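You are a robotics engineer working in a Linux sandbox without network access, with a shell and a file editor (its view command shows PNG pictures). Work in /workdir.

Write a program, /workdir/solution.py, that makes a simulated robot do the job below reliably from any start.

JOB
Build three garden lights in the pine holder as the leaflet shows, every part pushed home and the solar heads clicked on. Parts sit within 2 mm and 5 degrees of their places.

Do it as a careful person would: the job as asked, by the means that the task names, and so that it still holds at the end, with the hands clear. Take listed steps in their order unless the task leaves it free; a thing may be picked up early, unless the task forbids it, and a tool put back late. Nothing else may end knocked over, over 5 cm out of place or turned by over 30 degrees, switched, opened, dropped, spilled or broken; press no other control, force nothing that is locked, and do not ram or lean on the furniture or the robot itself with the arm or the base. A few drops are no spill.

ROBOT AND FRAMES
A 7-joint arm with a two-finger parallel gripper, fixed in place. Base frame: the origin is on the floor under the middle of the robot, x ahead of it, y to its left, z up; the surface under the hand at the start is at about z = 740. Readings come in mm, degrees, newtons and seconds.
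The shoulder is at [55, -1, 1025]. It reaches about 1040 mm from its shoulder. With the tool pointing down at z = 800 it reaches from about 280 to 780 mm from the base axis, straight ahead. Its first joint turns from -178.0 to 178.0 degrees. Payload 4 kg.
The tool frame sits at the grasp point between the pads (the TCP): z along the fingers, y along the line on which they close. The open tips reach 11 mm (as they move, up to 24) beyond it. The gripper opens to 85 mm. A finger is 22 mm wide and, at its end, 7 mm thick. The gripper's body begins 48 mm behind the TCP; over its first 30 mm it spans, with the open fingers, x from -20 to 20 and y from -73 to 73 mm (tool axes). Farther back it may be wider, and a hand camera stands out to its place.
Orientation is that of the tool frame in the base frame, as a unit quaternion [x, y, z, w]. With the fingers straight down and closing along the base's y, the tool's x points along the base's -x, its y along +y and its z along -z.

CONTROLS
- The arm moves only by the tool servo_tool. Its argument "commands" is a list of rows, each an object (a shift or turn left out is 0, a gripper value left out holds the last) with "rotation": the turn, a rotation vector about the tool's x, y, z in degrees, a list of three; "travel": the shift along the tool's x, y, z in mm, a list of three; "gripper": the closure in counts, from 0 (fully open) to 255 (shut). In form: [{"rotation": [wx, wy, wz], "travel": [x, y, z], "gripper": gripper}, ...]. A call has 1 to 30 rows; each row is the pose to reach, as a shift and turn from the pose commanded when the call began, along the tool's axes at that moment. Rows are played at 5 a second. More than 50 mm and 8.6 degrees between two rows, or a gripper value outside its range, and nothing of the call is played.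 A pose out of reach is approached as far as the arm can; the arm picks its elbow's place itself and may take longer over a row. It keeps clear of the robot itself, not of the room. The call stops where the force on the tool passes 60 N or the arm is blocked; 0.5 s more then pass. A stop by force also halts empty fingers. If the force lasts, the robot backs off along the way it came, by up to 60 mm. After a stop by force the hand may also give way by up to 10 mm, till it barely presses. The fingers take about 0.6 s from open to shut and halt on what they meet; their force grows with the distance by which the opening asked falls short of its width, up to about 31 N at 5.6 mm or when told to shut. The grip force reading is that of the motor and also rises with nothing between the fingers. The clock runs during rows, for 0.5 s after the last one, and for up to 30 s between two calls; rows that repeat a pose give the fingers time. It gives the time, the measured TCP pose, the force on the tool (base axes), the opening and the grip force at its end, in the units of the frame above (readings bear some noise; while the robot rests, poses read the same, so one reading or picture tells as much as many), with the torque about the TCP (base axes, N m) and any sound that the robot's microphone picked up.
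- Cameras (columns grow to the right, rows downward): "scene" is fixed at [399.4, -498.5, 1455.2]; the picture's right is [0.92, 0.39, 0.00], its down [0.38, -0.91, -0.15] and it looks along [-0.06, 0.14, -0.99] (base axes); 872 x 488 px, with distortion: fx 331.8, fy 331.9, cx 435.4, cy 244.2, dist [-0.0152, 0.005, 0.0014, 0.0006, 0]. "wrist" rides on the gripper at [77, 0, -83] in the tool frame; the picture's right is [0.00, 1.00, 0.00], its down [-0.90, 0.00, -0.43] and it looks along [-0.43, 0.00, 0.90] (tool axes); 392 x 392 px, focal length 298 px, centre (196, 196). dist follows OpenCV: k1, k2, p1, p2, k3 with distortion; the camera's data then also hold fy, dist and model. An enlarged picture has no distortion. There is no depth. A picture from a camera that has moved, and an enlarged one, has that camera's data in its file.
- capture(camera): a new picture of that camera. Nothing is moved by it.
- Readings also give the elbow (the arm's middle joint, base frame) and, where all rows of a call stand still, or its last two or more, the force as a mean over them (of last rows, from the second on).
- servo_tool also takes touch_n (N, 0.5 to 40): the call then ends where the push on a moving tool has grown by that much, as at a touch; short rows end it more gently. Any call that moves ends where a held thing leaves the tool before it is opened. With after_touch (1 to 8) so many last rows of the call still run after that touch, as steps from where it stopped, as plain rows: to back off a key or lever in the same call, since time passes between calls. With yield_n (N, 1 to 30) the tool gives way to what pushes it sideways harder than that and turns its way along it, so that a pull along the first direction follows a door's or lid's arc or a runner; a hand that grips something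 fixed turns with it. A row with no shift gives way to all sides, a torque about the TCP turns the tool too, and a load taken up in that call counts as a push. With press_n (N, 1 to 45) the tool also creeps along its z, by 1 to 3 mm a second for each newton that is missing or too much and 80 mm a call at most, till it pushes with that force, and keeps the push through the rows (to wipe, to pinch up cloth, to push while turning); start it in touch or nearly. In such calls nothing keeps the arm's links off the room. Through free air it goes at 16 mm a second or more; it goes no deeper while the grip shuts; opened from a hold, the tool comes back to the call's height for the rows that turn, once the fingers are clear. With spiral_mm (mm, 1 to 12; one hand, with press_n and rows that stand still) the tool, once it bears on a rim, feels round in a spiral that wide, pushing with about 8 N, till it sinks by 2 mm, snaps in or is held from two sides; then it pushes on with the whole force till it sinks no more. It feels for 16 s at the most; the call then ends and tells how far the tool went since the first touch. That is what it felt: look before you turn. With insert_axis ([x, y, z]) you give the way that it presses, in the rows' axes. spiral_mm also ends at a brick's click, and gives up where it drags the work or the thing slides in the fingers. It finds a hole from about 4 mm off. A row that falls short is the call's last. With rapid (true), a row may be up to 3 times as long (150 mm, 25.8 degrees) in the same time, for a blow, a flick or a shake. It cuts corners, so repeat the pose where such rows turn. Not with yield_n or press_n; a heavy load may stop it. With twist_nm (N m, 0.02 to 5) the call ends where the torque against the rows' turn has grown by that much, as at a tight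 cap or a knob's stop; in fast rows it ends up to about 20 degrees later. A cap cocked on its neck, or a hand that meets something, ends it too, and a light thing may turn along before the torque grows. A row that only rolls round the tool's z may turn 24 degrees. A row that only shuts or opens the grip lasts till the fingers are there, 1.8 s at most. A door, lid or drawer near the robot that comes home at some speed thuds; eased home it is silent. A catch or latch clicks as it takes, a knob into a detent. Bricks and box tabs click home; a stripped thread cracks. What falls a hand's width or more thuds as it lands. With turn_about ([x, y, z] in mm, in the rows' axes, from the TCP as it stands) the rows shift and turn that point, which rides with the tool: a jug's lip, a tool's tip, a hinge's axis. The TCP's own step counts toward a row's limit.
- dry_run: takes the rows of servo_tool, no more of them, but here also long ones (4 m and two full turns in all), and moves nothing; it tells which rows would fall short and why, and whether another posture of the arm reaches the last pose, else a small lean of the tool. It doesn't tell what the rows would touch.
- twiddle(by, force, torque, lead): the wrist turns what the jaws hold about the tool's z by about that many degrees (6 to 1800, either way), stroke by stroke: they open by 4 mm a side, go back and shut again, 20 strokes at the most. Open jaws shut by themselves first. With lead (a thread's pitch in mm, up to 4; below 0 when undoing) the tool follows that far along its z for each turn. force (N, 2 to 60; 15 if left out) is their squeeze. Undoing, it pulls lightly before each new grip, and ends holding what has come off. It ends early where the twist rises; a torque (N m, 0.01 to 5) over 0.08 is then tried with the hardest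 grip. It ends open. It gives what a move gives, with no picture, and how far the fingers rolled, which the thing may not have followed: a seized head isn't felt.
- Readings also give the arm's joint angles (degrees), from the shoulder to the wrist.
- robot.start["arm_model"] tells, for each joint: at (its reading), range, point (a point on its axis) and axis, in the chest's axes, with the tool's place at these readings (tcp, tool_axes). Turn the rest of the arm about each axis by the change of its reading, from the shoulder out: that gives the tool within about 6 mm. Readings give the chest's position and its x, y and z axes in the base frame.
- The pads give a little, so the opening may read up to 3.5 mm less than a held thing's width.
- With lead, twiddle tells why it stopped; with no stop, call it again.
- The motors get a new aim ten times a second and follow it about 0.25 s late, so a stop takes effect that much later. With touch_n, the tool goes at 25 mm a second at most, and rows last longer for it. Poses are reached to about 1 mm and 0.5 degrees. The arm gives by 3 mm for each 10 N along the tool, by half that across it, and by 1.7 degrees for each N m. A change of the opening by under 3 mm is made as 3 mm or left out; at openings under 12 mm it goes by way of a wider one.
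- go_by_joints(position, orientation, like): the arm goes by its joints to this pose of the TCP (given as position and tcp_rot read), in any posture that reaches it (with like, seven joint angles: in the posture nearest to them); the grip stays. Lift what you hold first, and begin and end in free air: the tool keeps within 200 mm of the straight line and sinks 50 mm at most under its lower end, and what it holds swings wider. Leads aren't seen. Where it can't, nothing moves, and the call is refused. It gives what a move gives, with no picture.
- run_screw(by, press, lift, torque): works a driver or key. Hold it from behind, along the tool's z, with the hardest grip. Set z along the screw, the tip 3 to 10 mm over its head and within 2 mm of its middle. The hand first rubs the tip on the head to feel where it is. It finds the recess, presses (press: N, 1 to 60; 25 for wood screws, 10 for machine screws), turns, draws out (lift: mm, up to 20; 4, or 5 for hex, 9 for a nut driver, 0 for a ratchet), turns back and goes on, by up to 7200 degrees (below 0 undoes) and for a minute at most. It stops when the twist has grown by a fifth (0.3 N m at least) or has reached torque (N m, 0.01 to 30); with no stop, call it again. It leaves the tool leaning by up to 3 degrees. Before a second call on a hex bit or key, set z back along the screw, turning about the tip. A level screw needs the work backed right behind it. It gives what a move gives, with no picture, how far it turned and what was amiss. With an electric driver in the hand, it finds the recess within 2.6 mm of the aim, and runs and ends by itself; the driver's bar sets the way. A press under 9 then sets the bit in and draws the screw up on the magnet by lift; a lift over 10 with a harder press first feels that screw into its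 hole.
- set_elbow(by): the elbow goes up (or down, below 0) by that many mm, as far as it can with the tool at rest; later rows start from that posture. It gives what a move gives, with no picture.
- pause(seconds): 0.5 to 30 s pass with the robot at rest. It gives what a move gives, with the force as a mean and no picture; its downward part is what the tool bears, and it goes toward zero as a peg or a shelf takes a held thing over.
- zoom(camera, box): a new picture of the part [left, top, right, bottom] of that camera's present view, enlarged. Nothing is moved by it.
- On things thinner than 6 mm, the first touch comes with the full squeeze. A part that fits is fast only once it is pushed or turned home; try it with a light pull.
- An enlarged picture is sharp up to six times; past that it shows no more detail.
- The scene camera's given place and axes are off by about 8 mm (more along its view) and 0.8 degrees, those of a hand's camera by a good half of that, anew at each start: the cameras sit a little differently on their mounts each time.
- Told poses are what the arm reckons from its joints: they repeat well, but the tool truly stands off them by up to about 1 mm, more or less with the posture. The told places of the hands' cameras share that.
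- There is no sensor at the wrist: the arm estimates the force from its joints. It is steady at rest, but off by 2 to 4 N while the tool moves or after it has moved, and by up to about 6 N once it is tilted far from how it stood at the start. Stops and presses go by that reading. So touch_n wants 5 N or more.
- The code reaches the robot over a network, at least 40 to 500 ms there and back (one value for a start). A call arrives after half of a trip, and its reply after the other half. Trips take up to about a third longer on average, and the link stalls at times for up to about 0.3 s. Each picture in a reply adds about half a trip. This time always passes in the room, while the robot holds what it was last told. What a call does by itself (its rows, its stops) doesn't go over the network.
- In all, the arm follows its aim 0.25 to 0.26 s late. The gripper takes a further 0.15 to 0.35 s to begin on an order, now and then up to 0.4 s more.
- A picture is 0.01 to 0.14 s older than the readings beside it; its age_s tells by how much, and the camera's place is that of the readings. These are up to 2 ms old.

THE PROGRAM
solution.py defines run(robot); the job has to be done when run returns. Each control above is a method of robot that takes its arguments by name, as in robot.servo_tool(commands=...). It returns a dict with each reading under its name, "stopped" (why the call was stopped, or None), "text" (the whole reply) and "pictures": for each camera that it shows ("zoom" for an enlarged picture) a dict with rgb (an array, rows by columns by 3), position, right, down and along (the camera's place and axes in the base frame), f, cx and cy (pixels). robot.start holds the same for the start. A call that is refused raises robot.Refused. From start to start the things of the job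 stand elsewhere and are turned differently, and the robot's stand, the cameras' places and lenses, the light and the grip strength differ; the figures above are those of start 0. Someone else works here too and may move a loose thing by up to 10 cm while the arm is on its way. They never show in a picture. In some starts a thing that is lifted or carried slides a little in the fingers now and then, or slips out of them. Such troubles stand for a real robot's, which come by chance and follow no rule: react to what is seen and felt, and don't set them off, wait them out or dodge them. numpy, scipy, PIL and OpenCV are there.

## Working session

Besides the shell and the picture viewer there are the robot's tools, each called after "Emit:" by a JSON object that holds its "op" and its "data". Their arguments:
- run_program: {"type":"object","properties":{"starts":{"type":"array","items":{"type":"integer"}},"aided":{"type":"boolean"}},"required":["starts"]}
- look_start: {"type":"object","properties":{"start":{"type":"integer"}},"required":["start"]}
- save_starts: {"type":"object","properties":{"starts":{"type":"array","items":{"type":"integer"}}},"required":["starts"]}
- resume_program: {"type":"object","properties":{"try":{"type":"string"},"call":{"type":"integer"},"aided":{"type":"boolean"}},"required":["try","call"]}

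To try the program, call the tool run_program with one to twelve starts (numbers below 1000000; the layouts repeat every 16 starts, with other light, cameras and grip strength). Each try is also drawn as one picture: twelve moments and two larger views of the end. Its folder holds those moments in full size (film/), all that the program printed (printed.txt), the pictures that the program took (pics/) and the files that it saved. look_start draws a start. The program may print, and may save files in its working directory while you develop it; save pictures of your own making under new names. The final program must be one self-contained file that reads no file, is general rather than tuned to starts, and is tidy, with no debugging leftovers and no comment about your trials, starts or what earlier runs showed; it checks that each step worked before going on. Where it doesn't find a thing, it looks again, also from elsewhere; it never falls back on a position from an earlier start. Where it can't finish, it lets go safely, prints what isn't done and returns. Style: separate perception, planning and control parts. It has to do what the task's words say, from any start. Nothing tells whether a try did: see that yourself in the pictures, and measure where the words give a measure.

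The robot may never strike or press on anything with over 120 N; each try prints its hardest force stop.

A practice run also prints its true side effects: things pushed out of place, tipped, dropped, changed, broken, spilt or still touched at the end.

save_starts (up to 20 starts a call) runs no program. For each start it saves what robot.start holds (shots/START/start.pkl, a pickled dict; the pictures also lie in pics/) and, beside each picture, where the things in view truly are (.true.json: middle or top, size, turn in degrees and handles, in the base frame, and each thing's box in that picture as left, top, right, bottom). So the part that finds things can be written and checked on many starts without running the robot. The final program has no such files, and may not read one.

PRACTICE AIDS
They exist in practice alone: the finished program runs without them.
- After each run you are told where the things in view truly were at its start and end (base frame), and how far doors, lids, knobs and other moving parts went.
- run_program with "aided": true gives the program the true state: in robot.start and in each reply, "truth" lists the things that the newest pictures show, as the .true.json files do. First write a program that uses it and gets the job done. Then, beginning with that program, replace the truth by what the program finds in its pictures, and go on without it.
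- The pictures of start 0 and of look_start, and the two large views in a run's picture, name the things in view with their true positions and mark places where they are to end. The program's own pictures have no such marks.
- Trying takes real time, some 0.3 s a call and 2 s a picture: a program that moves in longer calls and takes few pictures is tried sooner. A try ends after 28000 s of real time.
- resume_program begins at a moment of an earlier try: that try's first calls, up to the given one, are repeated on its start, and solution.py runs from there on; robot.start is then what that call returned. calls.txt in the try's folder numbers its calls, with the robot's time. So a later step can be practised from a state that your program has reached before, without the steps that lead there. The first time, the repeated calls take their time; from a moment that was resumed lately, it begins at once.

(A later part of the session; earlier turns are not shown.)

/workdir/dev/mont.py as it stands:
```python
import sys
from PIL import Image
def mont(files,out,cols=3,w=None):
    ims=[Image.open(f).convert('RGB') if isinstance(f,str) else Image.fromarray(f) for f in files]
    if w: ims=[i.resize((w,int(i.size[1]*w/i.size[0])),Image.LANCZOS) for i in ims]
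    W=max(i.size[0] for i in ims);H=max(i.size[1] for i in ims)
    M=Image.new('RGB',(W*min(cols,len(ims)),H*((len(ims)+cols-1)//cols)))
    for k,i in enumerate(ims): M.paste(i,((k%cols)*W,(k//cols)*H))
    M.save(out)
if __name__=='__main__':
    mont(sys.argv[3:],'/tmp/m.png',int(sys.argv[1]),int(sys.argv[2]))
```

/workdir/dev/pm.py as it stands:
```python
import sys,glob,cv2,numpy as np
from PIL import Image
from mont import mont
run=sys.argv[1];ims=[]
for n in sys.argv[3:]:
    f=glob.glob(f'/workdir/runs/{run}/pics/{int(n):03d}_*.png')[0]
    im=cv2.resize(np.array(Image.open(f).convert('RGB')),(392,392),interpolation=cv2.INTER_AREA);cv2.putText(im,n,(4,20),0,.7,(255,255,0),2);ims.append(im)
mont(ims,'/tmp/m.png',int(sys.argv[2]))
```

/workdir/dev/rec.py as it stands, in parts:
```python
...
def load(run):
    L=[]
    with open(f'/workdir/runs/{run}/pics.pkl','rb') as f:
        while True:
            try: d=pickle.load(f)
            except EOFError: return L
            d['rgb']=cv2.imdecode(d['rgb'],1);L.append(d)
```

View /tmp/m.png

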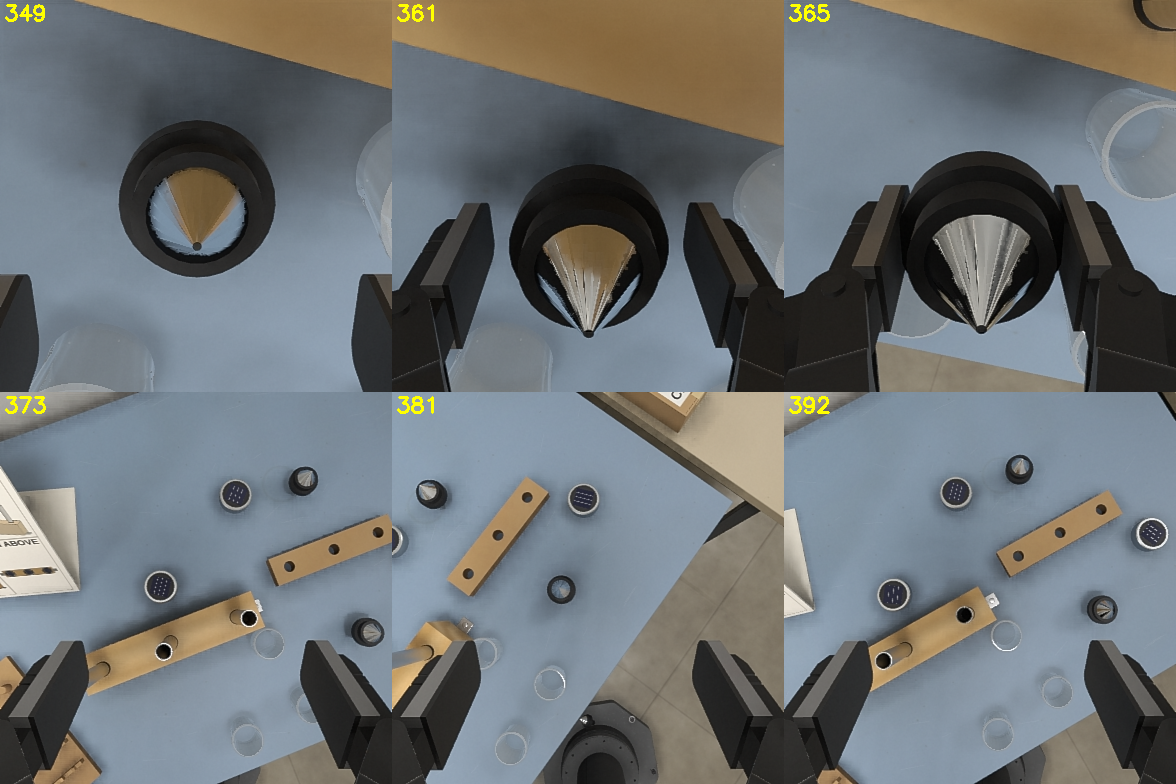

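```bash
cd /workdir && python3 - <<'E'
import json,glob
for s in (162,164,165):
    print('==',s)
    out=[]
    for f in sorted(glob.glob(f'/workdir/runs/039_start{s}/pics/*.json'),key=lambda f:int(f.split('/')[-1].split('_')[0])):
        d=json.load(open(f)); p=[round(x) for x in d.get('position',[0,0,0])]
        n=f.split('/')[-1][:-5].replace('_zoom','z').replace('_wrist','w')
        if out and out[-1][1]==p: continue
        out.append((n,p))
    print(' '.join(f"{n}:{p[0]},{p[1]},{p[2]}" for n,p in out[14:]))
E
```

```text
== 162
072w:624,32,1280 083z:492,-45,982 096z:490,-47,902 101z:490,-47,982 116z:374,-541,912 129z:376,-541,920 134z:452,-185,977 146z:451,-186,897 151z:451,-186,976 158z:442,-431,871 171z:443,-431,881 176z:379,-58,931 188z:379,-58,849 193z:379,-57,930 203z:382,-313,1001 215z:381,-312,1011 224z:712,-134,1010 234z:712,-135,930 238z:712,-135,1010 245z:265,-616,1042 266z:266,-617,1075 269z:675,-194,1010 281z:675,-195,929 285z:675,-195,1009 291z:362,-531,1041 311z:362,-532,1074 314z:628,-292,1009 323z:628,-291,931 328z:627,-291,1011 333z:456,-441,1042 354z:456,-441,1078 361z:94,-490,939 370z:93,-492,860 374z:93,-492,940 381z:463,-447,1062 402z:462,-448,1098 406z:256,-779,958 415z:254,-780,878 419z:254,-779,958 429w:256,-531,1280 435z:437,-702,965 447z:436,-702,885 451z:436,-702,965 457z:360,-500,1086 481z:359,-500,1123 485z:448,-747,963 497z:445,-747,882 501z:446,-747,962 510z:129,-573,972 531z:129,-573,1008 536z:-100,-681,949 546z:-101,-681,871 550z:-102,-681,950 556z:454,-440,1124 581z:454,-440,1150 585z:100,-492,950 596z:100,-492,870 600z:100,-492,950 607z:362,-530,1123 631z:362,-529,1148 636z:212,-393,950 649w:274,-524,1280 655z:160,-416,950 666z:159,-415,870 671z:159,-415,949 677z:264,-617,1123 696z:265,-617,1148 705z:180,-370,916 716z:179,-371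,837 720z:179,-371,916 728z:485,-370,1104 745z:484,-370,1156 749z:34,-582,925 760z:34,-581,845 764z:34,-581,925 770z:393,-496,1112 789z:392,-495,1164 793z:-106,-783,935 804z:-106,-782,855 808z:-106,-782,935 817w:80,-565,1280 823z:55,-730,925 834z:55,-729,845 838z:55,-730,924 844z:269,-616,1112 861z:264,-616,1164
== 164
049w:301,609,1275 055w:484,426,1278 056z:483,426,1278 057z:484,426,1278 062w:583,212,1279 063z:583,212,1280 072w:624,-12,1279 082z:187,514,982 095z:186,512,902 099z:185,512,982 113z:506,439,913 126z:507,440,922 131z:73,468,914 143z:74,469,836 148z:74,468,916 157z:431,337,1011 170z:431,337,1022 179z:14,506,914 191z:15,506,834 195z:15,506,915 204z:330,437,1012 216z:330,437,1022 225z:295,718,1018 236z:296,717,938 241z:296,717,1018 244z:597,346,1050 266z:598,347,1085 270z:237,756,1017 281z:236,755,938 285z:237,755,1018 289z:507,438,1049 312z:508,438,1085 315z:175,782,1025 329z:174,782,945 333z:174,782,1024 336z:410,515,1055 360z:412,515,1092 365z:603,145,948 377z:604,146,868 381z:604,146,948 387z:423,536,1070 410z:424,536,1106 415z:578,124,949 426z:577,123,869 430z:577,124,949 436z:517,447,1070 458z:517,447,1106 463z:641,566,965 474z:640,566,884 478z:639,565,964 484z:578,351,1085 506z:578,351,1122 517z:448,324,977 528z:447,324,897 532z:447,324,977 547z:391,479,1150 570z:390,479,1178 574z:491,196,950 585z:490,197,869 590z:490,197,949 596z:517,446,1122 616z:518,447,1150 620z:862,34,965 635z:860,35,886 639z:860,34,966 645z:586,340,1139 668z:586,340,1166 673z:582,505,906 684z:582,504,826 691w:491,413,1278 698z:617,472,906 709z:617,471,825 713z:618,472,905 718z:296,435,1092 735z:296,436,1144 740z:743,-55,925 751z:741,-56,845 755z:741,-56,925 762z:532,360,1112 779z:533,361,1165 783z:703,100,924 792z:702,100,846 796z:702,100,926 803z:593,371,1114 824z:592,371,1166
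== 165
072w:466,455,1278 078z:376,366,915 091z:376,366,834 096z:375,366,914 105z:552,-129,1012 121z:555,-131,1023 131z:378,296,920 141z:378,294,840 145z:378,295,921 155z:546,-16,1008 167z:546,-16,1018 170z:458,224,980 182z:459,224,901 187z:459,224,981 201z:670,-51,926 213z:670,-51,934 216z:710,328,1010 226z:710,328,930 230z:709,328,1010 236z:681,-180,1041 257z:681,-179,1074 260z:716,240,1010 272z:716,240,930 276z:715,239,1010 282z:684,-50,1040 306z:684,-49,1074 309z:702,391,1018 321z:700,392,939 325z:700,392,1018 328z:669,61,1049 353z:670,60,1083 357z:761,-121,928 368z:761,-122,847 373z:761,-122,927 377z:699,35,1049 399z:700,34,1086 403z:632,-361,949 413z:630,-362,870 417z:631,-362,950 423z:682,-51,1071 445z:683,-52,1108 449z:847,-383,975 461z:845,-383,894 465z:846,-383,974 471z:628,-160,1094 494z:629,-160,1130 508z:561,-92,978 519z:561,-92,898 523z:561,-92,978 535z:618,59,1151 560z:617,60,1178 564z:461,-253,929 575z:460,-253,848 580z:460,-253,928 585z:654,-134,1102 606z:655,-133,1129 610z:492,-266,950 621z:492,-266,870 625z:492,-266,950 633w:568,-251,1279 644z:430,-145,929 653z:430,-146,850 657z:430,-146,929 666z:561,-238,953 685z:561,-237,979 690z:680,-180,1182 697z:523,-127,925 708z:523,-127,845 712z:523,-127,925 718z:682,74,1112 740z:682,76,1164 745z:478,-481,925 756z:478,-481,845 760z:479,-480,924 766z:683,-52,1112 788z:682,-58,1164 792z:592,-574,935 803z:590,-574,855 807z:590,-574,936 813z:652,-207,1123 830z:651,-207,1176
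```

```bash
cd /workdir/dev && python3 pm.py 039_start162 3 419 429 636 649 808 817 && cp /tmp/m.png /tmp/m162.png && python3 pm.py 039_start164 3 673 684 691 && cp /tmp/m.png /tmp/m164.png && python3 pm.py 039_start165 3 625 633 657 666 685 690 && cp /tmp/m.png /tmp/m165.png; ls ../runs/039_start165/pics | grep png | awk -F_ '$1>=620 && $1<=700' | tr '\n' ' '
```

```text
621_zoom.png 625_zoom.png 633_wrist.png 634_zoom.png 635_zoom.png 636_zoom.png 638_zoom.png 644_zoom.png 653_zoom.png 657_zoom.png 666_zoom.png 685_zoom.png 690_zoom.png 697_zoom.png 
```

View /tmp/m162.png

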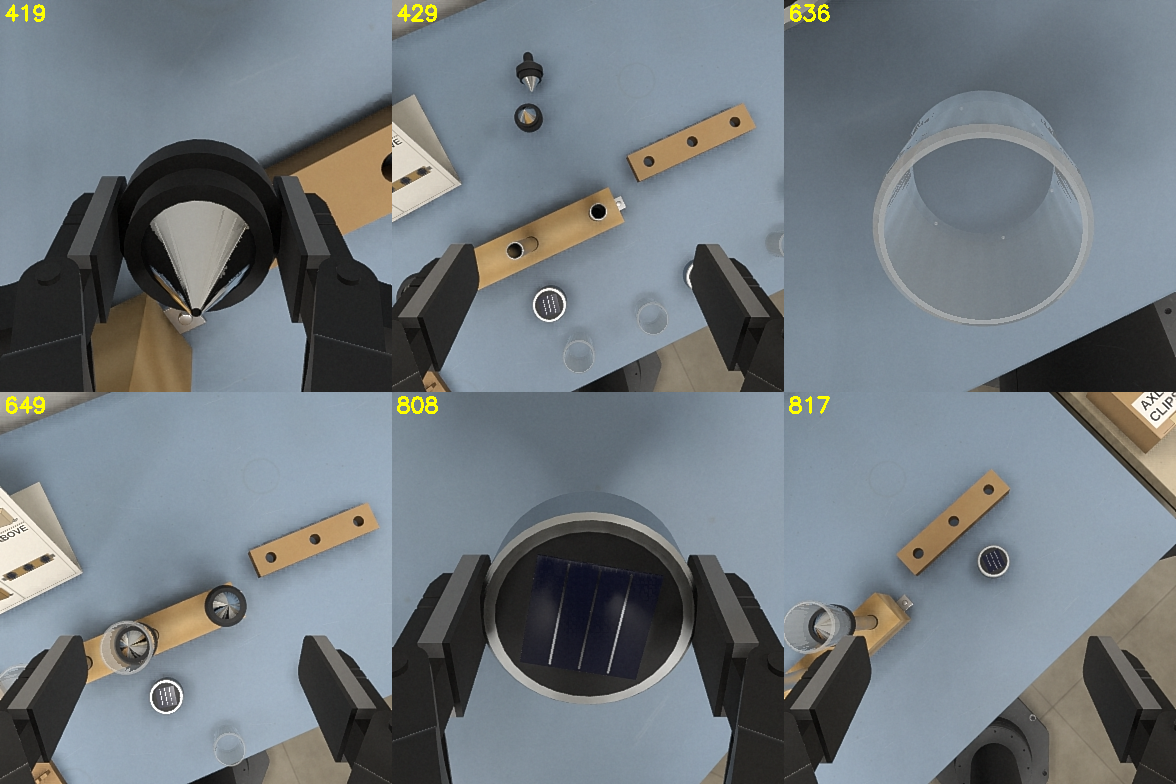

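View /tmp/m164.png

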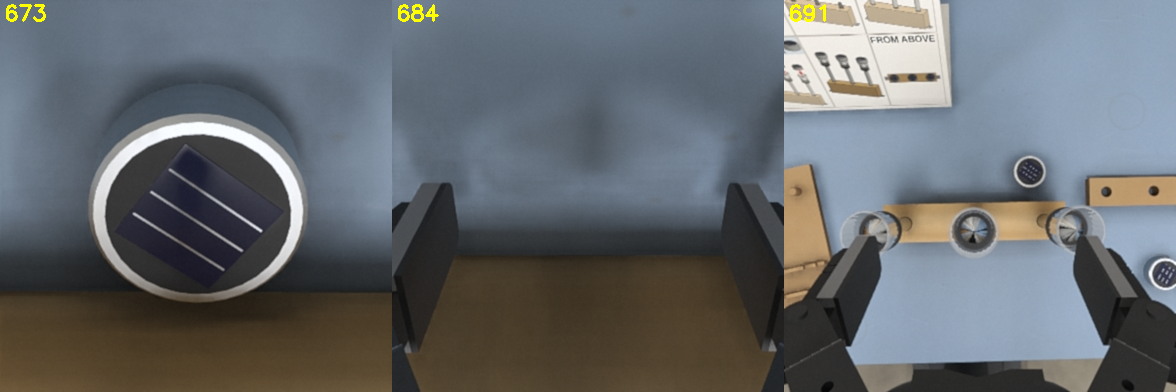

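View /tmp/m165.png

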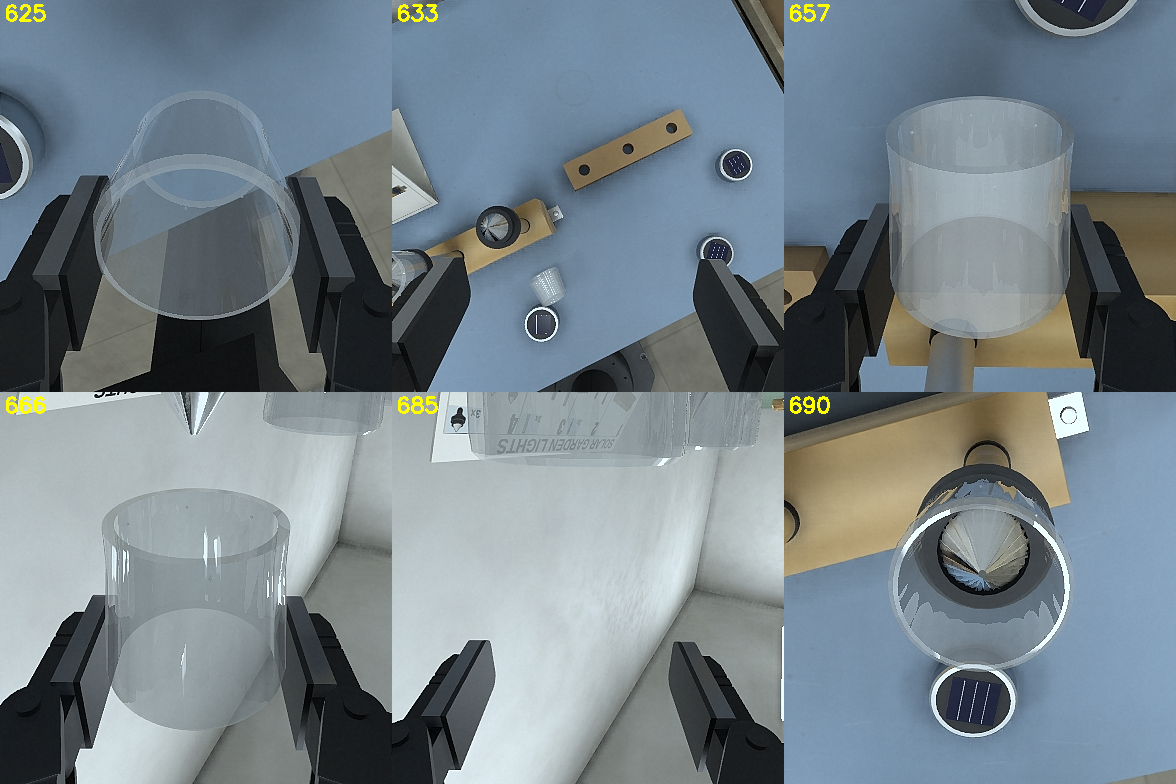

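```bash
cd /workdir && for d in runs/039_start*; do cmp solution.py $d/solution.py || echo "differs $d"; done; python3 -c "import ast;ast.parse(open('solution.py').read());print('parses')"; grep -nE "^(import|from) " solution.py; echo "-- file access / truth / trial remarks:"; grep -nE "\bopen\(|pickle|json|imread|imwrite|np\.load|np\.save|truth|TODO|debug|trial|earlier run" solution.py; echo "-- prints:"; grep -n "print(" solution.py; for d in runs/039_start*; do echo "$d: $(tail -1 $d/printed.txt)"; done
```

```text
parses
6:from collections import Counter
7:from copy import copy
8:from dataclasses import dataclass, replace
9:from functools import lru_cache
10:from itertools import chain, combinations, product
11:from math import acos, atan2, cos, degrees, hypot, radians, sin, sqrt
13:import cv2
14:import numpy as np
15:from numpy.linalg import norm
16:from scipy import ndimage
17:from scipy.optimize import least_squares
18:from scipy.spatial.transform import Rotation
-- file access / truth / trial remarks:
-- prints:
2226:            print(f"Setback: {setback}.")
2245:            print("Not done: the hand is not clear of the work.")
2247:        print(f"Not done: {undone}." if undone else "The lights are built.")
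runs/039_start161: The lights are built.
runs/039_start162: The lights are built.
runs/039_start163: The lights are built.
runs/039_start164: The lights are built.
runs/039_start165: The lights are built.
runs/039_start166: The lights are built.
runs/039_start167: The lights are built.
runs/039_start168: The lights are built.
runs/039_start169: The lights are built.
runs/039_start170: The lights are built.
runs/039_start171: The lights are built.
runs/039_start175: Not done: the reflector base of light 3, the ribbed lens of light 3, the solar head of light 3.
```

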